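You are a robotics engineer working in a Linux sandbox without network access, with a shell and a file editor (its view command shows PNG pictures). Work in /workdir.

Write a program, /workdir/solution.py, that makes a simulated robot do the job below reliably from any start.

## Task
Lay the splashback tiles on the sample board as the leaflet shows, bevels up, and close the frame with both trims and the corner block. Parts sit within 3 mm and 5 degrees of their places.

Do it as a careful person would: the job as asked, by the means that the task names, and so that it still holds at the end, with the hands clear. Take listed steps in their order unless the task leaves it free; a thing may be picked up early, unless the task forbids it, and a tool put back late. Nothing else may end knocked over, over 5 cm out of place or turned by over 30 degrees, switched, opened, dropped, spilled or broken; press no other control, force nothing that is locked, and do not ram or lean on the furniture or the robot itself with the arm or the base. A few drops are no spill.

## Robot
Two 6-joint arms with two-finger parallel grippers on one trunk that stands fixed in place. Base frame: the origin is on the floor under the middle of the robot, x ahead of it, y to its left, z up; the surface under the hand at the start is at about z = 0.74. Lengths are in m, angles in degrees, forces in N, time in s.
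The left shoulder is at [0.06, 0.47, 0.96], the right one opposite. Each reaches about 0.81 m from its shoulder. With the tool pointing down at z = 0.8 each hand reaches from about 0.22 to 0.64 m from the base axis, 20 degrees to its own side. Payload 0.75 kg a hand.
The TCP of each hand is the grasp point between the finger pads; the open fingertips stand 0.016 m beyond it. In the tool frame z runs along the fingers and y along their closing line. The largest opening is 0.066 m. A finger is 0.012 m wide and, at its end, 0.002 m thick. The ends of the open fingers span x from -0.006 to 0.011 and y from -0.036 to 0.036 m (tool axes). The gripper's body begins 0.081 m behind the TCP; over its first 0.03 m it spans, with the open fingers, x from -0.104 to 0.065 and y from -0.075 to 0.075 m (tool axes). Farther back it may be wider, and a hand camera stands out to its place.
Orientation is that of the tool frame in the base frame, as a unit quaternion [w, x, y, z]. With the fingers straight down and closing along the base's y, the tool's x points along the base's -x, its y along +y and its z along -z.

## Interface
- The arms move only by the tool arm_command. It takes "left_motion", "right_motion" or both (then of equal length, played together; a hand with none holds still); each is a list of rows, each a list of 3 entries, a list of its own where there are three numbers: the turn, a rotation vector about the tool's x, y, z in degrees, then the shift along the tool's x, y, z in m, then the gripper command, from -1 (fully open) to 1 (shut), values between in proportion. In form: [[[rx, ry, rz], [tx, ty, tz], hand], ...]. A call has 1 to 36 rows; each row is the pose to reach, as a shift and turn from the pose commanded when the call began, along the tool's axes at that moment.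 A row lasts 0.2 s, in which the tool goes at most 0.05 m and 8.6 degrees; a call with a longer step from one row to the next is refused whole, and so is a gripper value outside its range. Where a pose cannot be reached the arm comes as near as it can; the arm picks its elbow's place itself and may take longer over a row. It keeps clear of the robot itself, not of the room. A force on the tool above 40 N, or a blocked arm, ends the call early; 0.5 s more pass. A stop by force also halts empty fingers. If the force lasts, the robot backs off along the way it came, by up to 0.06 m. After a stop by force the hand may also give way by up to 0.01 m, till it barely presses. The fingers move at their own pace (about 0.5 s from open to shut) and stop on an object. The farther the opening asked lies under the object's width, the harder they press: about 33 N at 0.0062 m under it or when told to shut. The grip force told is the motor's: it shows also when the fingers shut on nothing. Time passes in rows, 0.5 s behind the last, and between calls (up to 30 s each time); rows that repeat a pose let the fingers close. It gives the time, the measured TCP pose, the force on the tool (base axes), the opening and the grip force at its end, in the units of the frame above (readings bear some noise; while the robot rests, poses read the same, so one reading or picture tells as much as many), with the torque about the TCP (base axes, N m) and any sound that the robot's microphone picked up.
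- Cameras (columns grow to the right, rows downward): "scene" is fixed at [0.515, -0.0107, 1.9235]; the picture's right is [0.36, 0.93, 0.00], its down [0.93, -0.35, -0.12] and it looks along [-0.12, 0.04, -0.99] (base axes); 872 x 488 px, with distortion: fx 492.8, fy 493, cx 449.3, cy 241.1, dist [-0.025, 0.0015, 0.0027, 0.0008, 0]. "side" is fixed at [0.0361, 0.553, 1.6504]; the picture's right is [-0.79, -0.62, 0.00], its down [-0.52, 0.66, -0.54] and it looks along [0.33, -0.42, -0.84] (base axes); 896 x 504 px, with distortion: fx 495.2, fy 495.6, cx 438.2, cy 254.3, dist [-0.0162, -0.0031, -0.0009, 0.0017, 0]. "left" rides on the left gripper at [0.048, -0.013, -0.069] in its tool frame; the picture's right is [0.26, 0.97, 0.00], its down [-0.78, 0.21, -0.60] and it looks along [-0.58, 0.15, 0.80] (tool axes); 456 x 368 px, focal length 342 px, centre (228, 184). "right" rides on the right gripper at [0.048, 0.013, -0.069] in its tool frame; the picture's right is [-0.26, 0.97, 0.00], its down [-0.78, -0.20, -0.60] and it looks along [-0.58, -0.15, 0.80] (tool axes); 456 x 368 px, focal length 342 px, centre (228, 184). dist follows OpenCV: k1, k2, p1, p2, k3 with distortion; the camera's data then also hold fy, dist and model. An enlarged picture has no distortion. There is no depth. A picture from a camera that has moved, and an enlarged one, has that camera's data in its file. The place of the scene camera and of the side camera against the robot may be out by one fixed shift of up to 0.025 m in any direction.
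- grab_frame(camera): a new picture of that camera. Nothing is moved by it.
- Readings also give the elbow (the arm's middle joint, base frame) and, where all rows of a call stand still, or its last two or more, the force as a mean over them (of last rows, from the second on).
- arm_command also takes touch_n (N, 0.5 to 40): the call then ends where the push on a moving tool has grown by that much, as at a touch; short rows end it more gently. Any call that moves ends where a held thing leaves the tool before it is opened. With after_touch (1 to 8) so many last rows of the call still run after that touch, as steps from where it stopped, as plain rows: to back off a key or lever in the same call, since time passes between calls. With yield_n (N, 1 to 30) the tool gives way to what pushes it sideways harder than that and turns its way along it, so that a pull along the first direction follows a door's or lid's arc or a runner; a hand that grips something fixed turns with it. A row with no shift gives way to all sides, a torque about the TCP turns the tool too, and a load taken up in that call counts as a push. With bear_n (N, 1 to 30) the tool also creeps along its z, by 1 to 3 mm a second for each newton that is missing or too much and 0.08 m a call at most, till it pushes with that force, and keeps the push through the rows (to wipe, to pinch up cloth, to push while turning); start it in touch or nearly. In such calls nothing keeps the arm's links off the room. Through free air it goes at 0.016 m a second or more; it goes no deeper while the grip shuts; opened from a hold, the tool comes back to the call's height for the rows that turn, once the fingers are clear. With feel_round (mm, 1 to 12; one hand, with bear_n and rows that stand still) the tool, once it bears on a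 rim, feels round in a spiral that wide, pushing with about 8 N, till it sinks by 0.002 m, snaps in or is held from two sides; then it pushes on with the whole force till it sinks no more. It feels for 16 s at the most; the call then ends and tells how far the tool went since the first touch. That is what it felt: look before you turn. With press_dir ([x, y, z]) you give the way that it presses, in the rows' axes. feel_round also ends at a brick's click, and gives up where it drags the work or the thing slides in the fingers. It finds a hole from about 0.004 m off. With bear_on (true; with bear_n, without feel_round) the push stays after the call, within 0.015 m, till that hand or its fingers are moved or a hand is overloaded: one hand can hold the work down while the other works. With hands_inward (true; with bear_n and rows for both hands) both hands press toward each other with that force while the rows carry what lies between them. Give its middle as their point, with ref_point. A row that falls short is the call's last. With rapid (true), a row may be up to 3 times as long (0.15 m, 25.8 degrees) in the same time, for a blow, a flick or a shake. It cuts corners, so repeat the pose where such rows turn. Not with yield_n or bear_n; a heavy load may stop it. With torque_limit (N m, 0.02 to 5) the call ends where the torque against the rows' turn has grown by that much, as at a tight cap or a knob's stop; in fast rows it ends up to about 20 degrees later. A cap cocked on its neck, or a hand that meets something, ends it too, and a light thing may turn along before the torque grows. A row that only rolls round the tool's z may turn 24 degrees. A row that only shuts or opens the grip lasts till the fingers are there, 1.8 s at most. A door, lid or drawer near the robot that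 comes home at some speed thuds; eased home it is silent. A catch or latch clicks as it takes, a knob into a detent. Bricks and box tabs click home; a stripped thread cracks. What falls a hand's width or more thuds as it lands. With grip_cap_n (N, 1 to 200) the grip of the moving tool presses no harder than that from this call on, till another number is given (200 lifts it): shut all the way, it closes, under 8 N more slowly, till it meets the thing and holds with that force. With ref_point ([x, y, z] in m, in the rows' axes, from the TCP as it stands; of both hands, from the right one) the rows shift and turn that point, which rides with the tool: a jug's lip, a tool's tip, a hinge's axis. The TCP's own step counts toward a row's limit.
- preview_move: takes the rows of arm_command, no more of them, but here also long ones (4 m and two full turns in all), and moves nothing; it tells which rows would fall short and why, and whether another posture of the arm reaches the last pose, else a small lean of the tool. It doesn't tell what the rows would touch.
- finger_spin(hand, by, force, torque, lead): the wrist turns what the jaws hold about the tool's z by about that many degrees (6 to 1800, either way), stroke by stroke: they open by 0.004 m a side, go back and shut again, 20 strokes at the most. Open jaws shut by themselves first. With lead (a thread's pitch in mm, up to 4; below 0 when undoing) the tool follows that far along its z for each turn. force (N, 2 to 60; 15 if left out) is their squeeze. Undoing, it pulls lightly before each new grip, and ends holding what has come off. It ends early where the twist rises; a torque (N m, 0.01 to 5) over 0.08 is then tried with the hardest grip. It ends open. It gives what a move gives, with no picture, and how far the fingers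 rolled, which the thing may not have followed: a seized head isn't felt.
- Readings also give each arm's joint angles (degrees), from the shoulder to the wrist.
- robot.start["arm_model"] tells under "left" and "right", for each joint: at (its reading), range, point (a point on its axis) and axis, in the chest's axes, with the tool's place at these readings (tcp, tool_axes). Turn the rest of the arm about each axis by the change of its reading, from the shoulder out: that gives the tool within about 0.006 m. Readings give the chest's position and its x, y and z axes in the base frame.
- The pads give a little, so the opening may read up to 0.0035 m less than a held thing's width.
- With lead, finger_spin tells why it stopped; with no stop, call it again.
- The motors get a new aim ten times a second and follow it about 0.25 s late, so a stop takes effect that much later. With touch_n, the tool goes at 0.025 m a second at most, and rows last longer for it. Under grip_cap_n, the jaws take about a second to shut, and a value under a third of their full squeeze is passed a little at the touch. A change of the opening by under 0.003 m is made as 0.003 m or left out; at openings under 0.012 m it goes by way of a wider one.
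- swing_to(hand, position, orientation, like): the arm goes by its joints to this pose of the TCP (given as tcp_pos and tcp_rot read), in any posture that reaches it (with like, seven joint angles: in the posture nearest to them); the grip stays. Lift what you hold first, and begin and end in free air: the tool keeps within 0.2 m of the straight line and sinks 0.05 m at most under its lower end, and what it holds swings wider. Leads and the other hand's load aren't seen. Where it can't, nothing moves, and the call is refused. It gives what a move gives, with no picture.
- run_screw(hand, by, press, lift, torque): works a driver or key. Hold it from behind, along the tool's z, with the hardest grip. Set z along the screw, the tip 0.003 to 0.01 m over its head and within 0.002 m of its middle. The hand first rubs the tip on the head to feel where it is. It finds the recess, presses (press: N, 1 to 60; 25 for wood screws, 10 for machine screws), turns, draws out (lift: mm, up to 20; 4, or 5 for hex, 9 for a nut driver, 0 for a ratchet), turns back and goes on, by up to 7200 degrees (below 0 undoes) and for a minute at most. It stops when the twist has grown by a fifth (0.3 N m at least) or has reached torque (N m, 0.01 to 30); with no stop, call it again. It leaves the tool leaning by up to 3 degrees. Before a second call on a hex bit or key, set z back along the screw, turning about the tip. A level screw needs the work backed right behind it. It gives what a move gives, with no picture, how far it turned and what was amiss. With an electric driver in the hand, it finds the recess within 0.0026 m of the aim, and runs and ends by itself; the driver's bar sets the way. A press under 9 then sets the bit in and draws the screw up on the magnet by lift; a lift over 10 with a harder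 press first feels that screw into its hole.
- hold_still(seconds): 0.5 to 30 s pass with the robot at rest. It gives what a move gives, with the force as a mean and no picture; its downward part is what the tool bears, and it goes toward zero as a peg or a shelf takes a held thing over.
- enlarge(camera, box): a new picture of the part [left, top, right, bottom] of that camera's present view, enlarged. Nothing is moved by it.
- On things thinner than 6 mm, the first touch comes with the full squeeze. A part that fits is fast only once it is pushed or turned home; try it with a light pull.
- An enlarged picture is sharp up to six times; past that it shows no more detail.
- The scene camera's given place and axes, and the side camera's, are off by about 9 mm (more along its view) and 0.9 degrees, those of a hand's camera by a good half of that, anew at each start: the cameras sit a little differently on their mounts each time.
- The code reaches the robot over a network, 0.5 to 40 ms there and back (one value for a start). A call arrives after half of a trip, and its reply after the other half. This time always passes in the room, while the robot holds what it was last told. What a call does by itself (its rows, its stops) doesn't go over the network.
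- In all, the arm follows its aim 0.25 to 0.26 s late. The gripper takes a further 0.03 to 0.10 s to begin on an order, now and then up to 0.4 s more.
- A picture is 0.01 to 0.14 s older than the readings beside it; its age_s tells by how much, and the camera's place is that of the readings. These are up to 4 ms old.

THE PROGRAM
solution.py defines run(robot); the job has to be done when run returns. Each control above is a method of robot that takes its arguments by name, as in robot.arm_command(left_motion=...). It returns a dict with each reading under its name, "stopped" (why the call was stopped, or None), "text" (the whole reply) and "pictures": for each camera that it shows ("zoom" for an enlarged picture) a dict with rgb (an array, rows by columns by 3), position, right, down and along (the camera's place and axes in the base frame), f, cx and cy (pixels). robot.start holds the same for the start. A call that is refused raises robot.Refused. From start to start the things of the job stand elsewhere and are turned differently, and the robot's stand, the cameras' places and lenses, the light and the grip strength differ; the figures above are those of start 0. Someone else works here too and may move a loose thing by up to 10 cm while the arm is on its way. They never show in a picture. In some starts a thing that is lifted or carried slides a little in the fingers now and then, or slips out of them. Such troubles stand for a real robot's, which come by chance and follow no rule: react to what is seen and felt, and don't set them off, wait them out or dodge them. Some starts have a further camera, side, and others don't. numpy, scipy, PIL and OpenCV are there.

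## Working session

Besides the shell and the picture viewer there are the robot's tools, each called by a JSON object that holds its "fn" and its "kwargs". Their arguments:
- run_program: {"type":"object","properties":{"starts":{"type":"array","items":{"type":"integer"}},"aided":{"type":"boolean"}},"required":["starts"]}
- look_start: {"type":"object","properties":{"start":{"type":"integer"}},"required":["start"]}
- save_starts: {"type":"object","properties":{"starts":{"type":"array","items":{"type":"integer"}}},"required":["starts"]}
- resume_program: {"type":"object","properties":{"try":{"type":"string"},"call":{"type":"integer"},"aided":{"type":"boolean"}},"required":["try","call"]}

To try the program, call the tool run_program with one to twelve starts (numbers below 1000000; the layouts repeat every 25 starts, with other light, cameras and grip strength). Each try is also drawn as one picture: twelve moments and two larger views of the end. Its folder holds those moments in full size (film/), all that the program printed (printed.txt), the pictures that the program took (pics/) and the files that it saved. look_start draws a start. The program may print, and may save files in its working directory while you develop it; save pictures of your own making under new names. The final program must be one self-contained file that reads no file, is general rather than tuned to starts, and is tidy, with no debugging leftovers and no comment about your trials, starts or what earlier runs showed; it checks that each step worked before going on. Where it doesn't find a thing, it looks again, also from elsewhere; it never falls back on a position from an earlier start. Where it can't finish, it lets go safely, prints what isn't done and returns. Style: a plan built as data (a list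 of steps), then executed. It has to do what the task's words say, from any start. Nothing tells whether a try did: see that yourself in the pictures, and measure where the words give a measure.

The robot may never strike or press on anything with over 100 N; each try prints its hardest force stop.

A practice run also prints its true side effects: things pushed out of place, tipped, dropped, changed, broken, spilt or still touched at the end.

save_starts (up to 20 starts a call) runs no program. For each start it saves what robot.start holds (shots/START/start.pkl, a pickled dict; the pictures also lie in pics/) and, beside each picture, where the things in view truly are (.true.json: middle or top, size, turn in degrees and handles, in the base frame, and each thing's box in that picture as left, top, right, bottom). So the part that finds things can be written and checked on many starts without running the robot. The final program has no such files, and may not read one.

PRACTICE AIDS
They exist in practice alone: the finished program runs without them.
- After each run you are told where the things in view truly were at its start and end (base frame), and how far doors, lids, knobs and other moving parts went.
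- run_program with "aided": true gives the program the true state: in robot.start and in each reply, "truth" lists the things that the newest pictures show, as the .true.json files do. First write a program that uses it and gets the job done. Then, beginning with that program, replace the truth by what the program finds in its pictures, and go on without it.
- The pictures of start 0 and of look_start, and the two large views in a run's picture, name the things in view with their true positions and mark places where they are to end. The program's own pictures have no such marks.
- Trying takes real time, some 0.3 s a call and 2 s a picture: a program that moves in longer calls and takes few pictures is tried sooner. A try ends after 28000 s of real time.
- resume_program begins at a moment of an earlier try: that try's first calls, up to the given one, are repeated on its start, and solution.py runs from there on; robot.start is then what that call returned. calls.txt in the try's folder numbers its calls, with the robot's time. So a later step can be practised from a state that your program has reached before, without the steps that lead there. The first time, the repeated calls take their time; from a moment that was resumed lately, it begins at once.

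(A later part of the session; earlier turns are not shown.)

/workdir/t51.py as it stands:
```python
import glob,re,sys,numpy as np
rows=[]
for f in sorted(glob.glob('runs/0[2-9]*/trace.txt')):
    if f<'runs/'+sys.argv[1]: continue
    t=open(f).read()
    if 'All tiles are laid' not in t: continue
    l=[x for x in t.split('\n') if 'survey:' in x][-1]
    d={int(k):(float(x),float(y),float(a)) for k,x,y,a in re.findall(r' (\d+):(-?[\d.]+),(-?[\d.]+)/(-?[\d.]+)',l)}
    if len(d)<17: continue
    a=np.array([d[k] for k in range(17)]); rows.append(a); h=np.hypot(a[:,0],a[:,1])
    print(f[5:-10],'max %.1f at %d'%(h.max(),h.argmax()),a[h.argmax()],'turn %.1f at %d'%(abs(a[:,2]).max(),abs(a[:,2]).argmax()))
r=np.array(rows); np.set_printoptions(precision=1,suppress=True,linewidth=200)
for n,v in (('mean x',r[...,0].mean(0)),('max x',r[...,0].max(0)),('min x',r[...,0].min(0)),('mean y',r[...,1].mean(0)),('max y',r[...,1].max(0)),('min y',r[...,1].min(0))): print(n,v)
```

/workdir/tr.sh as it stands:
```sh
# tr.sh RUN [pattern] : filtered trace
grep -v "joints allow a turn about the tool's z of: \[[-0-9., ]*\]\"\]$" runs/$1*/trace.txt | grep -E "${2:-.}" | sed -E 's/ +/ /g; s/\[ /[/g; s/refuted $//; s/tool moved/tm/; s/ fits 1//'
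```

{"fn": "run_program", "kwargs": {"starts": [125,126,127,130,132,133,134,135,141]}}

```text
start 125: the program ran to its end; ended at 1451 s after 896 calls; force stops 0; side effects: none; picture: runs/034_start125/film.png
truly, at the start (base frame, m): black tile middle [0.401, 0.487, 0.745], turned 167.0 degrees; black tile middle [0.432, 0.247, 0.745], turned 84.0 degrees; black tile middle [0.524, -0.291, 0.745], turned -160.0 degrees; grey half tile middle [0.411, -0.275, 0.745], turned -2.0 degrees; grey tile middle [0.325, 0.184, 0.745], turned -111.0 degrees; grey tile middle [0.535, 0.343, 0.745], turned -84.0 degrees; grey half tile middle [0.418, -0.362, 0.745], turned -116.0 degrees; black tile middle [0.649, 0.209, 0.745], turned 28.0 degrees; green tile middle [0.415, -0.502, 0.745], turned -83.0 degrees; black tile middle [0.635, 0.336, 0.745], turned 125.0 degrees; grey half tile middle [0.336, -0.31, 0.745], turned -144.0 degrees; grey tile middle [0.428, 0.36, 0.745], turned 3.0 degrees; grey tile middle [0.541, 0.201, 0.745], turned -99.0 degrees; grey half tile middle [0.677, -0.339, 0.745], turned -143.0 degrees; short oak trim middle [0.61, -0.38, 0.747], turned -90.0 degrees; long oak trim middle [0.308, -0.065, 0.747], turned -89.0 degrees
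truly, at the end (base frame, m): black tile middle [0.492, 0.05, 0.757], turned -90.0 degrees; black tile middle [0.59, -0.149, 0.757], turned 90.0 degrees; black tile middle [0.59, -0.049, 0.757], turned -90.0 degrees; grey half tile middle [0.541, 0.075, 0.757], turned -180.0 degrees; grey tile middle [0.541, -0.098, 0.757], turned -90.0 degrees; grey tile middle [0.442, 0.0, 0.757], turned -90.0 degrees; grey half tile middle [0.54, -0.172, 0.757], turned 0.0 degrees; black tile middle [0.491, -0.148, 0.757], turned -90.0 degrees; green tile middle [0.491, -0.049, 0.757], turned 90.0 degrees; black tile middle [0.59, 0.05, 0.757], turned 90.0 degrees; grey half tile middle [0.441, 0.075, 0.757], turned 0.0 degrees; grey tile middle [0.442, -0.1, 0.757], turned 90.0 degrees; grey tile middle [0.541, 0.001, 0.757], turned -90.0 degrees; grey half tile middle [0.442, -0.173, 0.757], turned 180.0 degrees; short oak trim middle [0.515, -0.207, 0.759], turned 180.0 degrees; long oak trim middle [0.407, -0.05, 0.759], turned -90.0 degrees
[1451 s, call 896] All tiles are laid and the frame is closed.
cpu 198 s

start 126: the program ran to its end; ended at 1371 s after 869 calls; force stops 0; side effects: none; picture: runs/034_start126/film.png
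truly, at the start (base frame, m): black tile middle [0.339, 0.401, 0.745], turned -48.0 degrees; black tile middle [0.44, 0.215, 0.745], turned -89.0 degrees; black tile middle [0.364, -0.449, 0.745], turned 139.0 degrees; grey half tile middle [0.666, -0.305, 0.745], turned -71.0 degrees; grey tile middle [0.353, 0.216, 0.745], turned -108.0 degrees; grey tile middle [0.514, 0.363, 0.745], turned -85.0 degrees; grey half tile middle [0.509, -0.355, 0.745], turned -20.0 degrees; black tile middle [0.733, 0.282, 0.745], turned -78.0 degrees; green tile middle [0.525, -0.52, 0.745], turned 110.0 degrees; black tile middle [0.628, 0.353, 0.745], turned 18.0 degrees; grey half tile middle [0.488, -0.257, 0.745], turned -82.0 degrees; grey tile middle [0.431, 0.367, 0.745], turned -91.0 degrees; grey tile middle [0.544, 0.206, 0.745], turned -17.0 degrees; grey half tile middle [0.741, -0.407, 0.745], turned 144.0 degrees; short oak trim middle [0.6, -0.393, 0.747], turned -91.0 degrees; long oak trim middle [0.368, -0.163, 0.747], turned -76.0 degrees
truly, at the end (base frame, m): black tile middle [0.59, 0.049, 0.757], turned 90.0 degrees; black tile middle [0.59, -0.148, 0.757], turned -90.0 degrees; black tile middle [0.59, -0.05, 0.757], turned 90.0 degrees; grey half tile middle [0.442, 0.074, 0.757], turned -91.0 degrees; grey tile middle [0.442, -0.1, 0.757], turned -89.0 degrees; grey tile middle [0.541, 0.0, 0.757], turned -90.0 degrees; grey half tile middle [0.541, -0.174, 0.757], turned 0.0 degrees; black tile middle [0.492, -0.149, 0.757], turned -90.0 degrees; green tile middle [0.492, -0.049, 0.757], turned -90.0 degrees; black tile middle [0.492, 0.05, 0.757], turned -90.0 degrees; grey half tile middle [0.541, 0.074, 0.757], turned 90.0 degrees; grey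 tile middle [0.541, -0.099, 0.757], turned -90.0 degrees; grey tile middle [0.442, -0.001, 0.757], turned -90.0 degrees; grey half tile middle [0.442, -0.174, 0.757], turned -179.0 degrees; short oak trim middle [0.515, -0.207, 0.759], turned -180.0 degrees; long oak trim middle [0.408, -0.05, 0.759], turned -90.0 degrees
[1113 s, call 674] Trouble: the grey tile is not where it should be.
[1371 s, call 869] All tiles are laid and the frame is closed.
cpu 140 s

start 127: the program ran to its end; ended at 1366 s after 846 calls; force stops 0; side effects: none; picture: runs/034_start127/film.png
truly, at the start (base frame, m): black tile middle [0.356, 0.377, 0.745], turned -129.0 degrees; black tile middle [0.446, 0.136, 0.745], turned -84.0 degrees; black tile middle [0.336, -0.359, 0.745], turned 106.0 degrees; grey half tile middle [0.581, -0.394, 0.745], turned -9.0 degrees; grey tile middle [0.344, 0.119, 0.745], turned -95.0 degrees; grey tile middle [0.542, 0.317, 0.745], turned -90.0 degrees; grey half tile middle [0.715, -0.422, 0.745], turned -109.0 degrees; black tile middle [0.681, 0.153, 0.745], turned 129.0 degrees; green tile middle [0.377, -0.502, 0.745], turned -82.0 degrees; black tile middle [0.735, 0.311, 0.745], turned -172.0 degrees; grey half tile middle [0.422, -0.352, 0.745], turned -164.0 degrees; grey tile middle [0.459, 0.294, 0.745], turned -92.0 degrees; grey tile middle [0.557, 0.124, 0.745], turned -59.0 degrees; grey half tile middle [0.477, -0.429, 0.745], turned -83.0 degrees; short oak trim middle [0.429, -0.607, 0.747], turned -177.0 degrees; long oak trim middle [0.33, -0.128, 0.747], turned 96.0 degrees
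truly, at the end (base frame, m): black tile middle [0.59, -0.248, 0.757], turned -90.0 degrees; black tile middle [0.59, -0.149, 0.757], turned -90.0 degrees; black tile middle [0.59, -0.05, 0.757], turned -90.0 degrees; grey half tile middle [0.541, -0.025, 0.757], turned 0.0 degrees; grey tile middle [0.541, -0.099, 0.757], turned -90.0 degrees; grey tile middle [0.541, -0.199, 0.757], turned -90.0 degrees; grey half tile middle [0.441, -0.273, 0.757], turned -90.0 degrees; black tile middle [0.492, -0.248, 0.757], turned 90.0 degrees; green tile middle [0.491, -0.149, 0.757], turned -90.0 degrees; black tile middle [0.491, -0.05, 0.757], turned 90.0 degrees; grey half tile middle [0.441, -0.026, 0.757], turned 91.0 degrees; grey tile middle [0.442, -0.1, 0.757], turned -90.0 degrees; grey tile middle [0.442, -0.2, 0.757], turned -90.0 degrees; grey half tile middle [0.541, -0.273, 0.757], turned -90.0 degrees; short oak trim middle [0.515, -0.307, 0.759], turned -180.0 degrees; long oak trim middle [0.408, -0.149, 0.759], turned 90.0 degrees
[749 s, call 449] Trouble: the black tile does not lie well in the fingers.
[1365 s, call 846] All tiles are laid and the frame is closed.
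cpu 159 s

start 130: the program ran to its end; ended at 1211 s after 803 calls; force stops 0; side effects: none; picture: runs/034_start130/film.png
truly, at the start (base frame, m): black tile middle [0.302, 0.31, 0.745], turned -3.0 degrees; black tile middle [0.38, 0.182, 0.745], turned -87.0 degrees; black tile middle [0.392, -0.38, 0.745], turned 80.0 degrees; grey half tile middle [0.378, -0.275, 0.745], turned 143.0 degrees; grey tile middle [0.285, 0.185, 0.745], turned 117.0 degrees; grey tile middle [0.452, 0.378, 0.745], turned -91.0 degrees; grey half tile middle [0.639, -0.275, 0.745], turned 169.0 degrees; black tile middle [0.576, 0.26, 0.745], turned -170.0 degrees; green tile middle [0.278, -0.575, 0.745], turned 69.0 degrees; black tile middle [0.602, 0.406, 0.745], turned 95.0 degrees; grey half tile middle [0.381, -0.497, 0.745], turned -154.0 degrees; grey tile middle [0.315, 0.457, 0.745], turned 162.0 degrees; grey tile middle [0.461, 0.23, 0.745], turned -98.0 degrees; grey half tile middle [0.516, -0.492, 0.745], turned 24.0 degrees; short oak trim middle [0.56, -0.372, 0.747], turned 178.0 degrees; long oak trim middle [0.272, -0.102, 0.747], turned -95.0 degrees
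truly, at the end (base frame, m): black tile middle [0.441, -0.148, 0.757], turned 91.0 degrees; black tile middle [0.442, 0.05, 0.757], turned -90.0 degrees; black tile middle [0.54, -0.049, 0.757], turned -90.0 degrees; grey half tile middle [0.391, 0.074, 0.757], turned -90.0 degrees; grey tile middle [0.392, 0.0, 0.757], turned 91.0 degrees; grey tile middle [0.491, -0.098, 0.757], turned -90.0 degrees; grey half tile middle [0.491, 0.074, 0.757], turned 180.0 degrees; black tile middle [0.54, -0.148, 0.757], turned 90.0 degrees; green tile middle [0.442, -0.049, 0.757], turned -90.0 degrees; black tile middle [0.54, 0.049, 0.757], turned 90.0 degrees; grey half tile middle [0.392, -0.173, 0.757], turned -179.0 degrees; grey tile middle [0.392, -0.099, 0.757], turned -89.0 degrees; grey tile middle [0.491, 0.0, 0.757], turned -90.0 degrees; grey half tile middle [0.491, -0.173, 0.757], turned 91.0 degrees; short oak trim middle [0.466, -0.206, 0.759], turned -180.0 degrees; long oak trim middle [0.357, -0.05, 0.759], turned -90.0 degrees
[1211 s, call 803] All tiles are laid and the frame is closed.
cpu 130 s

start 132: the program ran to its end; ended at 1465 s after 906 calls; force stops 0; side effects: none; picture: runs/034_start132/film.png
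truly, at the start (base frame, m): black tile middle [0.408, 0.447, 0.745], turned -76.0 degrees; black tile middle [0.772, 0.378, 0.745], turned 162.0 degrees; black tile middle [0.496, -0.404, 0.745], turned -148.0 degrees; grey half tile middle [0.447, -0.212, 0.745], turned -71.0 degrees; grey tile middle [0.41, 0.306, 0.745], turned -95.0 degrees; grey tile middle [0.558, 0.434, 0.745], turned -85.0 degrees; grey half tile middle [0.729, -0.365, 0.745], turned -97.0 degrees; black tile middle [0.656, 0.335, 0.745], turned -88.0 degrees; green tile middle [0.383, -0.37, 0.745], turned 98.0 degrees; black tile middle [0.666, 0.481, 0.745], turned 104.0 degrees; grey half tile middle [0.402, -0.114, 0.745], turned -178.0 degrees; grey tile middle [0.49, 0.45, 0.745], turned -90.0 degrees; grey tile middle [0.56, 0.296, 0.745], turned -63.0 degrees; grey half tile middle [0.404, 0.005, 0.745], turned -176.0 degrees; short oak trim middle [0.608, -0.235, 0.747], turned 161.0 degrees; long oak trim middle [0.345, 0.052, 0.747], turned 91.0 degrees
truly, at the end (base frame, m): black tile middle [0.64, 0.149, 0.757], turned 90.0 degrees; black tile middle [0.64, 0.051, 0.757], turned 90.0 degrees; black tile middle [0.64, -0.049, 0.757], turned 90.0 degrees; grey half tile middle [0.493, -0.074, 0.757], turned 180.0 degrees; grey tile middle [0.591, 0.001, 0.757], turned 90.0 degrees; grey tile middle [0.591, 0.1, 0.757], turned -90.0 degrees; grey half tile middle [0.591, -0.073, 0.757], turned -90.0 degrees; black tile middle [0.542, 0.15, 0.757], turned -90.0 degrees; green tile middle [0.542, 0.051, 0.757], turned -90.0 degrees; black tile middle [0.542, -0.047, 0.757], turned 90.0 degrees; grey half tile middle [0.493, 0.175, 0.757], turned -90.0 degrees; grey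 tile middle [0.492, 0.0, 0.757], turned -90.0 degrees; grey tile middle [0.492, 0.101, 0.757], turned -90.0 degrees; grey half tile middle [0.591, 0.174, 0.757], turned 180.0 degrees; short oak trim middle [0.565, -0.107, 0.759], turned 180.0 degrees; long oak trim middle [0.457, 0.05, 0.759], turned 90.0 degrees
[1383 s, call 843] Trouble: the short trim does not lie well in the fingers.
[1464 s, call 906] All tiles are laid and the frame is closed.
cpu 127 s

start 133: the program ran to its end; ended at 1464 s after 908 calls; force stops 0; side effects: none; picture: runs/034_start133/film.png
truly, at the start (base frame, m): black tile middle [0.34, 0.468, 0.745], turned -83.0 degrees; black tile middle [0.44, 0.218, 0.745], turned 70.0 degrees; black tile middle [0.352, -0.283, 0.745], turned -179.0 degrees; grey half tile middle [0.53, -0.297, 0.745], turned -120.0 degrees; grey tile middle [0.345, 0.244, 0.745], turned -75.0 degrees; grey tile middle [0.714, 0.324, 0.745], turned 64.0 degrees; grey half tile middle [0.699, -0.469, 0.745], turned -79.0 degrees; black tile middle [0.607, 0.212, 0.745], turned 104.0 degrees; green tile middle [0.338, -0.415, 0.745], turned -54.0 degrees; black tile middle [0.588, 0.345, 0.745], turned 60.0 degrees; grey half tile middle [0.47, -0.408, 0.745], turned 22.0 degrees; grey tile middle [0.466, 0.401, 0.745], turned 42.0 degrees; grey tile middle [0.525, 0.215, 0.745], turned -88.0 degrees; grey half tile middle [0.67, -0.293, 0.745], turned -114.0 degrees; short oak trim middle [0.658, -0.384, 0.747], turned -17.0 degrees; long oak trim middle [0.351, -0.026, 0.747], turned -94.0 degrees
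truly, at the end (base frame, m): black tile middle [0.492, -0.148, 0.757], turned 90.0 degrees; black tile middle [0.491, 0.049, 0.757], turned 90.0 degrees; black tile middle [0.59, -0.05, 0.757], turned -90.0 degrees; grey half tile middle [0.541, -0.174, 0.757], turned -90.0 degrees; grey tile middle [0.442, 0.0, 0.757], turned -90.0 degrees; grey tile middle [0.443, -0.1, 0.757], turned -90.0 degrees; grey half tile middle [0.441, -0.173, 0.757], turned -90.0 degrees; black tile middle [0.59, 0.049, 0.757], turned 90.0 degrees; green tile middle [0.492, -0.05, 0.757], turned -90.0 degrees; black tile middle [0.59, -0.148, 0.757], turned 90.0 degrees; grey half tile middle [0.441, 0.074, 0.757], turned -180.0 degrees; grey tile middle [0.541, -0.099, 0.757], turned 90.0 degrees; grey tile middle [0.541, 0.0, 0.757], turned -90.0 degrees; grey half tile middle [0.541, 0.073, 0.757], turned 0.0 degrees; short oak trim middle [0.516, -0.206, 0.759], turned 0.0 degrees; long oak trim middle [0.407, -0.05, 0.759], turned -90.0 degrees
[177 s, call 101] Trouble: the right arm was stopped: stopped in row 10 (right hand): the held thing left the tool; the commanded pose is now the measured one.
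[1464 s, call 908] All tiles are laid and the frame is closed.
cpu 200 s

start 134: the program ran to its end; ended at 2374 s after 1351 calls; force stops 0; side effects: none; picture: runs/034_start134/film.png
truly, at the start (base frame, m): black tile middle [0.411, 0.408, 0.745], turned -98.0 degrees; black tile middle [0.503, 0.258, 0.745], turned -87.0 degrees; black tile middle [0.438, -0.249, 0.745], turned -93.0 degrees; grey half tile middle [0.397, -0.368, 0.745], turned 140.0 degrees; grey tile middle [0.424, 0.253, 0.745], turned -88.0 degrees; grey tile middle [0.597, 0.413, 0.745], turned 120.0 degrees; grey half tile middle [0.701, -0.302, 0.745], turned -165.0 degrees; black tile middle [0.672, 0.223, 0.745], turned -30.0 degrees; green tile middle [0.481, -0.425, 0.745], turned -95.0 degrees; black tile middle [0.715, 0.342, 0.745], turned -2.0 degrees; grey half tile middle [0.603, -0.319, 0.745], turned -170.0 degrees; grey tile middle [0.496, 0.432, 0.745], turned -98.0 degrees; grey tile middle [0.576, 0.289, 0.745], turned -90.0 degrees; grey half tile middle [0.515, -0.3, 0.745], turned -151.0 degrees; short oak trim middle [0.767, -0.383, 0.747], turned 173.0 degrees; long oak trim middle [0.39, -0.033, 0.747], turned -99.0 degrees
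truly, at the end (base frame, m): black tile middle [0.542, 0.1, 0.757], turned -90.0 degrees; black tile middle [0.64, -0.098, 0.757], turned -90.0 degrees; black tile middle [0.64, 0.001, 0.757], turned 90.0 degrees; grey half tile middle [0.493, -0.123, 0.757], turned 90.0 degrees; grey tile middle [0.492, -0.048, 0.757], turned -91.0 degrees; grey tile middle [0.492, 0.05, 0.757], turned 90.0 degrees; grey half tile middle [0.591, -0.123, 0.757], turned -90.0 degrees; black tile middle [0.64, 0.1, 0.757], turned -90.0 degrees; green tile middle [0.542, 0.001, 0.757], turned 90.0 degrees; black tile middle [0.542, -0.099, 0.757], turned -90.0 degrees; grey half tile middle [0.591, 0.124, 0.757], turned -180.0 degrees; grey tile middle [0.591, -0.049, 0.757], turned -90.0 degrees; grey tile middle [0.591, 0.049, 0.757], turned -90.0 degrees; grey half tile middle [0.491, 0.125, 0.757], turned 0.0 degrees; short oak trim middle [0.565, -0.157, 0.759], turned -180.0 degrees; long oak trim middle [0.457, 0.0, 0.759], turned -90.0 degrees
[1353 s, call 763] Trouble: the half tile cannot be set down as it is held.
[1799 s, call 1017] Trouble: no corner block can be reached.
[1917 s, call 1083] Trouble: the corner block is not where it should be.
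[2138 s, call 1229] Trouble: no half tile can be reached.
[2138 s, call 1244] Trouble: no half tile can be reached.
[2138 s, call 1259] Trouble: no half tile can be reached.
[2138 s, call 1274] Trouble: no half tile can be reached.
[2342 s, call 1336] Trouble: no half tile can be reached.
[2342 s, call 1351] Trouble: no half tile can be reached.
dev abort
cpu 674 s

start 135: the program ran to its end; ended at 2116 s after 1189 calls; force stops 0; side effects: none; picture: runs/034_start135/film.png
truly, at the start (base frame, m): black tile middle [0.417, 0.518, 0.745], turned 44.0 degrees; black tile middle [0.5, 0.272, 0.745], turned -91.0 degrees; black tile middle [0.391, -0.285, 0.745], turned 161.0 degrees; grey half tile middle [0.5, -0.235, 0.745], turned -138.0 degrees; grey tile middle [0.401, 0.285, 0.745], turned 27.0 degrees; grey tile middle [0.579, 0.406, 0.745], turned -117.0 degrees; grey half tile middle [0.645, -0.45, 0.745], turned -145.0 degrees; black tile middle [0.748, 0.321, 0.745], turned -111.0 degrees; green tile middle [0.628, -0.203, 0.745], turned -1.0 degrees; black tile middle [0.77, 0.457, 0.745], turned 167.0 degrees; grey half tile middle [0.522, -0.39, 0.745], turned 52.0 degrees; grey tile middle [0.49, 0.4, 0.745], turned -90.0 degrees; grey tile middle [0.597, 0.236, 0.745], turned -98.0 degrees; grey half tile middle [0.581, -0.281, 0.745], turned 143.0 degrees; short oak trim middle [0.73, -0.312, 0.747], turned 154.0 degrees; long oak trim middle [0.394, 0.071, 0.747], turned -80.0 degrees
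truly, at the end (base frame, m): black tile middle [0.64, 0.1, 0.757], turned 90.0 degrees; black tile middle [0.64, 0.001, 0.757], turned -90.0 degrees; black tile middle [0.64, -0.099, 0.757], turned -90.0 degrees; grey half tile middle [0.591, 0.125, 0.757], turned -180.0 degrees; grey tile middle [0.493, -0.051, 0.757], turned 90.0 degrees; grey tile middle [0.591, -0.049, 0.757], turned 90.0 degrees; grey half tile middle [0.591, -0.123, 0.757], turned -90.0 degrees; black tile middle [0.542, -0.097, 0.757], turned 90.0 degrees; green tile middle [0.542, 0.001, 0.757], turned 90.0 degrees; black tile middle [0.542, 0.1, 0.757], turned 90.0 degrees; grey half tile middle [0.491, -0.124, 0.757], turned 0.0 degrees; grey tile middle [0.492, 0.049, 0.757], turned -89.0 degrees; grey tile middle [0.591, 0.05, 0.757], turned -90.0 degrees; grey half tile middle [0.491, 0.125, 0.757], turned -90.0 degrees; short oak trim middle [0.565, -0.157, 0.759], turned -180.0 degrees; long oak trim middle [0.457, 0.001, 0.759], turned -90.0 degrees
[1064 s, call 592] Trouble: the black tile has gone from under the hand.
[1088 s, call 609] Trouble: the black tile has gone from under the hand.
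[1112 s, call 626] Trouble: the black tile has gone from under the hand.
[1973 s, call 1075] Trouble: the long trim cannot be set down as it is held.
[2116 s, call 1189] All tiles are laid and the frame is closed.
cpu 438 s

start 141: the program ran to its end; ended at 1502 s after 917 calls; force stops 0; side effects: none; picture: runs/034_start141/film.png
truly, at the start (base frame, m): black tile middle [0.437, 0.366, 0.745], turned 87.0 degrees; black tile middle [0.446, 0.114, 0.745], turned -87.0 degrees; black tile middle [0.342, -0.51, 0.745], turned 3.0 degrees; grey half tile middle [0.525, -0.408, 0.745], turned 22.0 degrees; grey tile middle [0.355, 0.157, 0.745], turned -116.0 degrees; grey tile middle [0.521, 0.248, 0.745], turned -84.0 degrees; grey half tile middle [0.367, -0.409, 0.745], turned -111.0 degrees; black tile middle [0.667, 0.142, 0.745], turned -142.0 degrees; green tile middle [0.379, -0.657, 0.745], turned 39.0 degrees; black tile middle [0.713, 0.276, 0.745], turned -130.0 degrees; grey half tile middle [0.614, -0.623, 0.745], turned -115.0 degrees; grey tile middle [0.442, 0.251, 0.745], turned -90.0 degrees; grey tile middle [0.558, 0.107, 0.745], turned -101.0 degrees; grey half tile middle [0.445, -0.482, 0.745], turned -12.0 degrees; short oak trim middle [0.649, -0.505, 0.747], turned 18.0 degrees; long oak trim middle [0.332, -0.085, 0.747], turned -84.0 degrees
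truly, at the end (base frame, m): black tile middle [0.59, -0.248, 0.757], turned 90.0 degrees; black tile middle [0.59, -0.149, 0.757], turned -90.0 degrees; black tile middle [0.59, -0.051, 0.757], turned -90.0 degrees; grey half tile middle [0.541, -0.273, 0.757], turned 90.0 degrees; grey tile middle [0.541, -0.099, 0.757], turned -90.0 degrees; grey tile middle [0.541, -0.198, 0.757], turned -90.0 degrees; grey half tile middle [0.441, -0.273, 0.757], turned -90.0 degrees; black tile middle [0.492, -0.249, 0.757], turned -90.0 degrees; green tile middle [0.491, -0.149, 0.757], turned 90.0 degrees; black tile middle [0.492, -0.05, 0.757], turned 90.0 degrees; grey half tile middle [0.541, -0.025, 0.757], turned -90.0 degrees; grey tile middle [0.441, -0.199, 0.757], turned 90.0 degrees; grey tile middle [0.442, -0.1, 0.757], turned -90.0 degrees; grey half tile middle [0.442, -0.025, 0.757], turned 0.0 degrees; short oak trim middle [0.516, -0.306, 0.759], turned 0.0 degrees; long oak trim middle [0.408, -0.149, 0.759], turned -90.0 degrees
[96 s, call 47] Trouble: the black tile is not where it should be.
[1148 s, call 689] Trouble: the left arm was stopped: stopped in row 6 (left hand): the held thing left the tool; the commanded pose is now the measured one.
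[1502 s, call 917] All tiles are laid and the frame is closed.
cpu 199 s
```

```bash
cd /workdir && python3 t51.py 34 | cut -c1-200; bash tr.sh 034_start134 "DO |PRINT|survey|CARRY|PUSH|BEAR_ON" | awk '$2>=1000' | sed -E 's/laid: .* 10:/ 10:/' | cut -c1-260 | head -70
```

```text
1798.7 1017 survey: pics to #282; 17 parts, missing [];  10:-0.1,0.9/-0.1 11:1.5,1.4/0.3 12:0.5,0.5/0.7 13:1.8,1.0/0.8 corner-TOPPLED:b(189.1_501.8_0.0_|_0.0_-0.0_-0.2)
1798.7 1017 PRINT Trouble: no corner block can be reached.
1798.7 1032 survey: pics to #297; 16 parts, missing ['corner block'];  10:-0.2,0.9/-0.0 11:1.5,1.4/0.3 12:0.6,0.5/0.6 13:1.8,1.0/0.8
1852.0 1044 CARRY right corner block [331.2 -319.6 740. ] cost 0.2 tilt 0 off 0 spots 4
1877.1 1063 survey: pics to #306; 16 parts, missing ['corner block'];  10:-0.1,0.9/-0.0 11:1.6,1.4/0.3 12:0.6,0.5/0.6 13:1.8,1.1/0.7
1877.1 1078 survey: pics to #321; 16 parts, missing ['corner block'];  10:7.8,-0.1/-0.0 11:1.5,1.4/0.3 12:0.5,0.5/0.6 13:1.8,1.0/0.8 half:b(-165.9_-25.2_15.1_|_-3.0_-6.3_-0.0)
1898.3 1081 CARRY right corner block [437.3 -660.2 740. ] cost 0.6 tilt 30 off 0 spots 240
1917.0 1083 PRINT Trouble: the corner block is not where it should be.
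1928.4 1103 survey: pics to #338; 16 parts, missing ['corner block'];  10:7.9,0.1/-0.1 11:1.5,0.8/0.4 12:0.5,0.5/0.7 13:1.8,1.0/0.8 half:b(-165.8_-25.1_14.9_|_-2.7_-7.0_-0.1)
1971.9 1124 BEAR_ON right at [448.4 -166.6 780.7] shift [0. 0. -0.] tilt 0
1990.3 1130 DO ('pin', ['the long trim on the near pins'])
1990.3 1130 CARRY right long trim [523.2 -270.6 740. ] cost 2.1 tilt 12 off 0 spots 4
2023.4 1158 survey: pics to #353; 17 parts, missing [];  10:-1.0,0.8/-0.1 11:0.6,1.4/2.4 12:1.4,1.4/-0.7 13:1.9,0.6/0.0 14:-0.4,-0.3/-4.4 15:-0.2,-0.3/0.1
2023.4 1158 BEAR_ON right at [447.4 -103.7 780.7] shift [0. -0. 0.] tilt 0
2045.1 1165 BEAR_ON left at [445.4 78.8 780.7] shift [-0. 0. -0.] tilt 0
2063.2 1173 DO ('pin', ['the short trim on the right pins'])
2063.2 1173 CARRY right short trim [754.5 -393.4 740. ] cost 3.4 tilt 37 off 0 spots 4
2098.1 1199 survey: pics to #362; 17 parts, missing [];  10:-1.0,0.7/0.0 11:1.6,1.3/0.4 12:1.5,1.4/-0.7 13:1.8,0.8/0.2 14:-0.6,-0.4/-3.1 15:-0.2,-0.1/0.0 16:-0.1,0.0/0.3
2098.1 1199 BEAR_ON right at [494.3 -165.8 780.7] shift [-0. -0. 0.] tilt 0
2120.8 1206 BEAR_ON right at [607.1 -166.6 780.3] shift [0. 0. -0.] tilt 15
2131.9 1212 DO ('check', ['the black tile in row 1, place 1'])
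2138.0 1229 survey: pics to #379; 17 parts, missing [];  10:7.5,-1.3/0.1 11:0.2,1.4/-1.9 12:1.4,1.4/-0.6 13:1.9,0.8/0.1 14:-0.6,-0.5/0.2 15:-0.4,-0.4/0.1 16:-0.2,-0.2/0.2 half:b(-166.2_-26.4_19.7_|_-5.4_-4.0_0.1)
2138.0 1229 PRINT Trouble: no half tile can be reached.
2138.0 1244 survey: pics to #394; 17 parts, missing [];  10:7.6,-1.2/0.2 11:-0.2,1.3/-2.4 12:1.4,1.4/-0.6 13:1.9,0.8/0.1 14:-0.6,-0.5/0.3 15:-1.0,-0.3/0.1 16:-0.2,-0.2/0.2 half:b(-166.1_-26.4_19.7_|_-5.4_-5.2_0.2)
2138.0 1244 PRINT Trouble: no half tile can be reached.
2138.0 1259 survey: pics to #409; 17 parts, missing [];  10:7.5,-1.3/0.1 11:-0.2,1.4/-2.4 12:1.4,1.4/-0.6 13:1.9,0.8/0.1 14:-0.5,-0.5/-0.0 15:-1.0,-0.2/0.1 16:-0.2,-0.2/0.2 half:b(-166.2_-26.4_19.7_|_-5.5_-4.1_0.1)
2138.0 1259 PRINT Trouble: no half tile can be reached.
2138.0 1274 survey: pics to #424; 17 parts, missing [];  10:7.6,-1.3/0.2 11:-0.2,1.4/-2.5 12:1.4,1.4/-0.6 13:1.9,0.8/0.1 14:-0.5,-0.5/0.5 15:-1.1,-0.2/0.1 16:-0.2,-0.2/0.2 half:b(-166.2_-26.4_19.8_|_-5.4_-4.2_0.2)
2138.0 1274 PRINT Trouble: no half tile can be reached.
2138.0 1289 survey: pics to #439; 17 parts, missing [];  10:7.5,-1.3/0.1 11:-0.2,1.4/-2.4 12:1.4,1.4/-0.6 13:1.9,0.8/0.1 14:-0.5,-0.5/-0.3 15:-1.0,-0.2/0.1 16:-0.2,-0.2/0.2 half:b(-166.2_-26.4_19.8_|_-5.5_-3.6_0.1)
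2342.4 1336 survey: pics to #464; 17 parts, missing [];  10:7.5,-1.3/0.2 11:-0.2,1.4/-2.5 12:1.4,1.4/-0.6 13:1.9,0.8/0.1 14:-0.5,-0.5/-0.2 15:-1.1,-0.2/0.1 16:-0.2,-0.2/0.2 half:b(-166.2_-26.4_19.8_|_-5.5_-3.6_0.2)
2342.4 1336 PRINT Trouble: no half tile can be reached.
2342.4 1351 survey: pics to #479; 17 parts, missing [];  10:7.6,-1.3/0.2 11:-0.4,1.3/-2.6 12:1.4,1.4/-0.6 13:1.9,0.8/0.1 14:-0.5,-0.5/0.0 15:-1.4,-0.2/0.1 16:-0.2,-0.2/0.2 half:b(-166.1_-26.4_19.7_|_-5.5_-4.6_0.2)
2342.4 1351 PRINT Trouble: no half tile can be reached.Traceback (most recent call last):
  File "/workdir/t51.py", line 13, in <module>
    for n,v in (('mean x',r[...,0].mean(0)),('max x',r[...,0].max(0)),('min x',r[...,0].min(0)),('mean y',r[...,1].mean(0)),('max y',r[...,1].max(0)),('min y',r[...,1].min(0))): print(n,v)
                          ~^^^^^^^
IndexError: index 0 is out of bounds for axis 0 with size 0
```

```bash
cd /workdir && cat src/d2_room.py; cat show.py
```

```text
# ---------------------------------------------------------------- the room, by the scene camera

WORK_AREA = np.array([(0.17, -0.72), (0.97, 0.68)])
SCENE_FOCUS = 1500
CLUTTER_HEIGHT = 0.16
STOCK = {"black tile": 5, "grey tile": 4, "green tile": 1, "half tile": 4,
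         "long trim": 1, "short trim": 1, "corner block": 1}
LYING, ASKEW = spread(6, 0.01, 0.01, 4), spread(6, 5, 6, 5)
KNOWN = np.diag(spread(0.01, 0.01, 0.001, 0.001) ** 2)


class Trouble(Exception):
    """Something is not as planned; the room has to be looked at again."""


def near_misses(pose, shape):
    """The pose, and others near it from which a fit may begin."""
    swing = min(25 * DEG, 8 * MM / shape.size[0])
    misses = [(0, 0, 0), (0, 0, 1), (0, 0, -1), (0, -4, 0), (0, 4, 0), (-6, 0, 0), (6, 0, 0)]
    misses += [(0, -13, 0), (0, 13, 0), (-13, 0, 0), (13, 0, 0)] if shape.holes else []
    return [pose @ flat(along * MM, across * MM, 0, turned * swing) for along, across, turned in misses]


def overlap(part, other):
    """The least level shift that takes a part out of another thing, pins apart."""
    points, shift = apply(inverse(other.pose) @ part.pose, part.shape.sole), np.zeros(3)
    for solid in other.shape.solids[:3]:
        sides = solid.normals[:, 2] == 0
        depths = solid.offsets[sides] - points[solid.depth(points) > 0] @ solid.normals[sides].T - 0.3 * MM
        depths = depths.max(0, initial=0)
        shift += solid.normals[sides][np.argmin(depths)] * depths.min()
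    return other.pose[:3, :3] @ shift * (1, 1, 0)


def clashes(part, other):
    """Whether a part would have to lie in another thing, or be that very thing."""
    return np.linalg.norm(overlap(part, other)) > 2.5 * MM \
        or other.kind != "board" and np.linalg.norm((other.place - part.place)[:2]) < 6 * MM


def sheet_outline(margin):
    """Points round the leaflet's sheet, in the frame of the middle of its foot."""
    corners = rectangle(SHEET_HEIGHT / 2, 0, SHEET_HEIGHT + 2 * margin, SHEET_WIDTH + 2 * margin)
    points = np.vstack([np.linspace(a, b, 30, False) for a, b in zip(corners, np.roll(corners, -1, 0))])
    return points[:, :1] * SHEET_UP + points[:, 1:] * (0, 1, 0) + 4 * MM * UP


def find_leaflet(table, eye, board):
    """The pose of the leaflet that stands behind the board, by the outline of its paper."""
    paper = cv2.blur(np.float32(table.likeness("neutral")), (3, 3))
    feet = np.array([(x, y, 0) for x in np.arange(15, 130, 3) for y in np.arange(-300, 0, 4)]) * MM
    feet, best = apply(board.pose, feet), (-np.inf, None)
    for yaw in yaw_of(board.pose) + np.arange(-16, 17, 1.5) * DEG:
        rays = feet[:, None] + np.vstack([sheet_outline(-5 * MM), sheet_outline(5 * MM)]) @ rot_z(yaw).T - eye
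        cells = np.float32(table.cells(eye + rays * (MAP_Z - eye[2]) / rays[..., 2:])[..., ::-1])
        inner, outer = np.split(cv2.remap(paper, cells, None, cv2.INTER_NEAREST), 2, 1)
        known = np.split(cv2.remap(np.uint8(table.known), cells, None, cv2.INTER_NEAREST), 2, 1)[1]
        score = ((inner - outer) * known).sum(1)
        best = max(best, (score.max(), flat(*feet[np.argmax(score)], yaw)), key=lambda pair: pair[0])
    return best[1]


def find_clutter(table, board, parts):
    """Upright solids round the grey things bigger than a tile, such as cartons, that stand behind the board."""
    for part in parts:
        table.blank(part.pose, part.shape.solids[0])
    grey = cv2.morphologyEx(np.uint8(table.likeness("neutral") > 0.5), cv2.MORPH_OPEN, np.ones((4, 4)))
    grey[:int(table.cells(board.place + 0.1)[0])] = 0
    grey = cv2.morphologyEx(grey, cv2.MORPH_CLOSE, cv2.getStructuringElement(cv2.MORPH_ELLIPSE, (25, 25)))
    hulls = [cv2.convexHull(outline, clockwise=True)[:, 0, ::-1]
             for outline in cv2.findContours(grey, cv2.RETR_EXTERNAL, cv2.CHAIN_APPROX_SIMPLE)[0]]
    return [Prism(table.point(hull), 0, TABLE_Z + CLUTTER_HEIGHT, "neutral") for hull in hulls
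            if np.ptp(hull, axis=0).max() * CELL > 1.15 * TILE_LENGTH]


def lightness(views, camera, tile):
    """Brightness of a tile's faces against its surroundings; gloss only ever adds, so the darker ones count."""
    x, y = np.array(tile.shape.size[:2]) / 2 - BEVEL[0] / 2
    line, z = np.linspace(-0.8, 0.8, 12), TILE_HEIGHT - BEVEL[1] / 2
    faces = [[(t * x, s * y, z) for t in line] for s in (-1, 1)] + [[(s * x, t * y, z) for t in line] for s in (-1, 1)]
    faces.append([(t * x * 0.8, t * y * 0.8, TILE_HEIGHT) for t in line])
    view = max(views, key=lambda v: v.shows(v.project(camera, apply(tile.pose, faces))).sum())
    pixels = view.project(camera, apply(tile.pose, faces))
    shades = sorted(np.median(face[shown]) for face, shown in zip(view.sample(pixels).mean(-1), view.shows(pixels))
                    if shown.any())
    around = view.rgb[::4, ::4].reshape(-1, 3)
    wood = around[np.abs(tint_of(around) - TINTS["wood"]).max(1) < 0.15]
    return shades[len(shades) // 4] / np.median(wood.mean(1))


def find_hole(view, camera, pose):
    """The middle, in this pose's axes, of the dark disc in oak near its origin; None if it is hidden."""
    offsets = np.array(lattice((-14, 14, 113), (-4, 4, 33), (0, 0, 1))) * MM
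    ring = np.array([heading(angle) for angle in np.arange(16) * np.pi / 8])
    inner, outer, wood = (view.sample(view.project(camera, apply(pose, offsets[:, None] + ring * radius)))
                          for radius in HOLE_RADIUS + np.array([-0.7, 0.7, 1.8]) * MM)
    contrast = np.minimum(np.log((outer.sum(-1) + 20) / (inner.sum(-1) + 20)), 1) * (tint_of(wood)[..., 0] > 0.15)
    best = np.argmax(contrast.sum(1))
    return offsets[best, :2] if (contrast[best] > 0.25).sum() >= 13 else None


class Room:
    """The board, the leaflet and the parts, as far as they have been seen."""

    def __init__(self, robot):
        self.robot, self.whole = robot, View(robot.start["pictures"]["scene"])
        self.camera = self.whole.given
        self.board = self.leaflet = self.front = self.memory = None
        self.parts, self.clutter, self.stale = [], [], True

    @property
    def things(self):
        return [self.board] + self.parts

    def mask(self, view, camera):
        foot = np.array([(x, y, 0) for x in (0, STAND_DEPTH) for y in (-SHEET_WIDTH / 2, SHEET_WIDTH / 2)])
        points = apply(self.leaflet, np.vstack([sheet_outline(4 * MM), foot]))
        ahead = points[(points - camera[:3, 3]) @ camera[:3, 2] > 0.03]
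        if len(ahead) > 2:
            view.hide(camera, ahead)

    def photograph(self, low, high, focus=SCENE_FOCUS):
        """Enlarged views from the scene camera that together show this part of the table."""
        size = np.array(self.whole.clear.shape[::-1])
        box = size * max(self.whole.f / focus, 1 / 6)
        grid = [(x, y, TABLE_Z) for x in np.linspace(low[0], high[0], 30) for y in np.linspace(low[1], high[1], 50)]
        pixels = self.whole.project(self.camera, np.array(grid))
        pixels = np.clip(pixels[((pixels > -10) & (pixels < size + 10)).all(1)], 0, size)
        if len(pixels) == 0:
            return []
        first, last = pixels.min(0), pixels.max(0) - box
        counts = np.ceil(np.maximum(last - first, 0) / (0.9 * box)).astype(int) + 1
        lines = [np.linspace(a, b, n) if n > 1 else [(a + b) / 2] for a, b, n in zip(first, last, counts)]
        views = []
        for corner in np.clip(list(itertools.product(*lines)), 0, size - box):
            if (np.abs(pixels - corner - box / 2) < 0.45 * box).all(1).any():
                reply = self.robot.enlarge(camera="scene", box=[int(v) for v in (*corner, *(corner + box))])
                views.append(View(reply["pictures"]["zoom"]))
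        return views

    def find_board(self, views):
        table = TableMap(views, self.camera, *WORK_AREA)
        size = np.array([DEPTH, SPAN]) + TRIM_WIDTH
        _, x, y, yaw = table.search("blue", size, np.arange(-10, 11, 2) * DEG)[0]
        board = Thing("board", flat(x, y, TABLE_Z, yaw) @ flat(*size / 2, 0))
        found = fit(views, self.camera, np.diag(spread(10, 20, 1, 1) ** 2), [board], {board: LYING}, (10, 6, 3, 2, 2))
        if not found.confirms(board):
            raise Trouble("the board is not seen")
        self.board, self.camera = board, found.camera
        self.leaflet = find_leaflet(TableMap(views, self.camera, WORK_AREA[0], WORK_AREA[1] + (0.2, 0)),
                                    self.camera[:3, 3], board)

    def support(self, point):
        """The height of the table, or of the slab, under a point."""
        on_slab = self.board.shape.solids[0].depth(np.r_[apply(inverse(self.board.pose), point)[:2], SLAB / 2]) > 0
        return TABLE_Z + SLAB * on_slab

    def resting(self, part, things):
        """The pose in which the part comes to rest, about where it is, on the table and on these things."""
        shape, level = part.shape, flat(*part.place[:2], TABLE_Z, yaw_of(part.pose))
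        points = shape.sole * np.r_[1 - 5 * MM / np.array(shape.size[:2]), 0]
        for x in shape.holes:
            points = points[np.hypot(points[:, 0] - x, points[:, 1]) > HOLE_RADIUS + 1.5 * MM]
        eye = level[:3, 3] + 50 * UP
        rays = unit(apply(level, points) - eye)
        heights = np.maximum(50 + rays[:, 2] * cast(eye, rays, things)[0], 0)
        along, across, height = linprog([0, 0, 1], -(points + UP), -heights, bounds=(None, None)).x
        return level @ frame(rot_y(-np.arctan(along)) @ rot_x(np.arctan(across)), height * UP)

    def rests(self, part):
        """Whether the part lies flat on the table or the slab."""
        return np.abs(apply(part.pose, part.shape.corners)[:, 2] - self.support(part.place)).max() < 2.5 * MM

    @property
    def ceiling(self):
        """The height above which the hand and its load may travel."""
        return TABLE_Z + SLAB + TRIM_HEIGHT + 14 * MM

    def headroom(self, points):
        """How far the points stay from the leaflet and the other tall things."""
        local = apply(inverse(self.leaflet), points)
        gap = np.max([-local @ rot_y(SHEET_LEAN)[:, 0], np.abs(local[:, 1]) - SHEET_WIDTH / 2,
                      local[:, 2] - SHEET_HEIGHT * SHEET_UP[2]], 0).min()
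        return min([gap] + [-solid.depth(points).max() for solid in self.clutter]) - 6 * MM

    def clearance(self, points, level, skip=None):
        """How far the points stay from all that rises above this level."""
        gap = self.headroom(points) if points[:, 2].min() > level - 1.5 * MM else -np.inf
        points = points[points[:, 2] < level + 50 * MM]
        middle = points.mean(0)
        radius = np.linalg.norm(points - middle, axis=1).max() + 15 * MM
        for thing in self.things:
            origin = (middle - thing.place) @ thing.pose[:3, :3]
            for solid in thing.shape.solids if thing is not skip else ():
                if thing.place[2] + solid.top > level + 2 * MM \
                        and np.linalg.norm(origin - solid.middle) < radius + solid.radius:
                    gap = min(gap, -solid.depth((points - thing.place) @ thing.pose[:3, :3]).max())
        return gap

    def examine(self, views, camera, kind, start):
        """The part of this kind that lies about here, if the pictures bear it out; it rests on lower things."""
        shape = SHAPES[kind]
        views = [v for v in views if v.shows(v.project(camera, apply(start, shape.corners))).any()]
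        others = [t for t in self.things if np.linalg.norm(t.place - start[:3, 3]) < 0.25 or t is self.board]
        below = [t for t in others if t.place[2] < start[2, 3] - 2 * MM or t is self.board]
        postures = [(start, False)] + [(start @ turned, True) for turned in shape.turns[:len(shape.turns) // 2]
                                       if kind in TOPPLED]
        results = []
        for middle, toppled in postures if views else ():
            for pose in near_misses(middle, shape):
                part = Thing(kind, pose, toppled)
                for reaches in ((6, 3), (3, 2)):
                    part.pose = self.resting(part, below)
                    doubt = LYING if self.rests(part) else ASKEW
                    found = fit(views, camera, KNOWN, others + [part], {part: doubt}, reaches)
                afloat = np.abs(apply(part.pose - self.resting(part, below), part.shape.corners)[:, 2]).max() > 5 * MM
                if found.confirms(part) and not afloat and not any(clashes(part, other) for other in others):
                    merit = found.matched[part].sum() * found.share(part) * (1 if self.rests(part) else 0.85)
                    results.append((merit * (0.9 if results else 1), part))
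                if found.share(part) > 0.9 and not afloat or found.share(part) < 0.25 and not results:
                    break
        return max(results, key=lambda pair: pair[0])[1] if results else None

    def missing(self, *kinds):
        return sum(STOCK[kind] for kind in kinds) - sum(part.kind in kinds for part in self.parts)

    def search(self, views, camera, before=None):
        """Adds the missing parts that can be seen: beside the known ones, or where it looked otherwise before."""
        table, settled = TableMap(views, camera, *WORK_AREA), []
        if before is not None:
            table.blank_unchanged(before)
            settled = list(self.parts)
        for solid in self.board.shape.solids[1:3]:
            table.blank(self.board.pose, solid)
        for kinds in (("grey tile", "black tile"), ("green tile",), ("half tile",),
                      ("long trim",), ("short trim",), ("corner block",)):
            if not self.missing(*kinds):
                continue
            for part in set(self.parts) - set(settled):
                table.blank(part.pose, part.shape.solids[0])
            shape, wanted = SHAPES[kinds[0]], [kind for kind in kinds if self.missing(kind) > 0]
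            yaws = np.arange(0, shape.period, min(10 * DEG, 8 * MM / shape.size[0]))
            for score, x, y, yaw in table.search(shape.solids[0].tint, shape.size, yaws, self.missing(*kinds) + 8):
                part = score > 0.3 and self.missing(*kinds) \
                    and self.examine(views, camera, wanted[0], flat(x, y, self.ceiling, yaw))
                if part:
                    part.kind = wanted[len(wanted) > 1 and int(lightness(views, camera, part) < 0.87)]
                    self.parts.append(part)

    def refine(self, trim):
        """Improves a held trim's pose by those of its holes that the arm does not hide."""
        rows, misses = [np.diag(1 / np.array([6 * MM, 0.5 * MM, 0.25 * DEG]))], [np.zeros(3)]
        for x in trim.shape.holes:
            mouth = trim.pose @ flat(x, 0, TRIM_HEIGHT)
            view, *_ = self.photograph(mouth[:2, 3] - 0.01, mouth[:2, 3] + 0.01, 2 * SCENE_FOCUS)
            offset = find_hole(view, self.camera, mouth)
            if offset is not None:
                rows.append(np.array([(1, 0, 0), (0, 1, x)]) / (0.3 * MM))
                misses.append(offset / (0.3 * MM))
        along, across, yaw = np.linalg.lstsq(np.vstack(rows), np.concatenate(misses), rcond=None)[0]
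        trim.pose = trim.pose @ flat(along, across, 0, yaw)

    def recheck(self, views):
        """Brings the parts that these views show up to date, drops those that are gone, and parts any that overlap."""
        def shown(part):
            corners = apply(part.pose, part.shape.corners)
            return np.any([view.shows(view.project(self.camera, corners)) for view in views], 0).mean() > 0.7

        parts = list(filter(shown, self.parts))
        found = fit(views, self.camera, KNOWN, self.things, dict.fromkeys(parts, LYING), (5, 3, 2))
        for part in sorted(parts, key=found.share):
            if (found.share(part) < 0.9 or not self.rests(part)) and found.stations[part].sum() >= 10:
                self.parts.remove(part)
                better = self.examine(views, self.camera, part.kind, part.pose)
                self.parts += [better or part] if better or found.confirms(part) else []
        for part, other in 4 * list(itertools.permutations(self.things, 2)):
            if part in parts:
                part.pose = shifted(part.pose, overlap(part, other) / 2)

    def survey(self, points=None):
        """Looks at the table round these points, or at all of it, and seeks what is missing."""
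        views = self.photograph(*WORK_AREA if points is None else (points.min(0), points.max(0)))
        first, count = self.board is None, len(self.parts)
        if first:
            self.find_board(views)
        for view in views:
            self.mask(view, self.camera)
        if self.missing(*STOCK) and not first:
            self.search(views, self.camera, self.memory)
        self.recheck(views)
        if self.missing(*STOCK):
            self.search(views, self.camera)
        self.stale = points is not None and (self.stale or len(self.parts) < count)
        table = TableMap(views, self.camera, *WORK_AREA)
        if first:
            self.camera = fit(views, self.camera, np.diag(spread(1, 10, 0.7, 0.01) ** 2), self.things,
                              dict.fromkeys(self.things, LYING), (4, 2, 2)).camera
            self.front = min(apply(t.pose, t.shape.corners)[:, 0].min() for t in self.things)
            self.memory = TableMap(views, self.camera, *WORK_AREA).rgb
        elif not self.missing(*STOCK):
            self.memory[table.known] = table.rgb[table.known]
        if points is None:
            self.clutter = find_clutter(table, self.board, self.parts)
        return views
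# python3 show.py rundir i j k ...  -> v/a.jpg  (overlay of logged looks; suffix b = before fit, r = raw)
from devlib import *
import sys
def load(run): return pickle.load(open(glob.glob(f'/workdir/runs/{run}*/pics.pkl')[0],'rb'))
def view_of(e):
    v=View.__new__(View); v.rgb=cv2.imdecode(e['jpg'],1)[...,::-1].astype(np.float32); v.clear=cv2.imdecode(e['clear'],0); v.f,v.centre,v.given=e['f'],e['centre'],e['given']; v.screens=[Thing(*t) for t in e.get('screens',[])]; return v
def wire(v,camera,things,sc,box):
    x0,y0,x1,y1=box
    im=cv2.resize(np.ascontiguousarray(v.rgb[y0:y1,x0:x1,::-1]).astype(np.uint8),None,fx=sc,fy=sc,interpolation=cv2.INTER_CUBIC)
    for k,t in enumerate(things):
        for s in t.shape.solids:
            for j in (1,2):
                P=s.points[:,j]
                if np.isnan(P).any(): continue
                for p in v.project(camera,apply(t.pose,P)):
                    cv2.circle(im,tuple(np.int32(np.round(((p-(x0,y0)+0.5)*sc-0.5)*16)).tolist()),18,[(0,255,255),(0,255,0),(0,0,255),(255,255,0),(255,0,255)][k%5],-1,cv2.LINE_AA,4)
    return im
if __name__=='__main__':
    L=load(sys.argv[1]); ims=[]
    for a in sys.argv[2:]:
        e=L[int(a.rstrip('br'))]; v=view_of(e); b=a.endswith('b')
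        sc=(1.5 if len(sys.argv)<7 else 1) if v.rgb.shape[1]<500 else 0.8
        if a.endswith('r'): im=cv2.resize(v.rgb[...,::-1].astype(np.uint8),None,fx=sc,fy=sc,interpolation=cv2.INTER_CUBIC)
        else: im=overlay(v,e['camera0' if b else 'camera'],[Thing(*t) for t in e['before' if b else 'after']],2,sc)
        cv2.putText(im,a+' '+e['tag'],(4,16),0,0.55,(0,255,255),1); ims.append(im)
    h=max(i.shape[0] for i in ims); w=max(i.shape[1] for i in ims); c=min(len(ims),max(1,1400//w))
    ims=[np.pad(i,((0,h-i.shape[0]),(0,w-i.shape[1]),(0,0))) for i in ims]; ims+=[ims[0]*0]*(-len(ims)%c)
    cv2.imwrite('v/a.jpg',np.vstack([np.hstack(ims[k:k+c]) for k in range(0,len(ims),c)]),[1,88])
```

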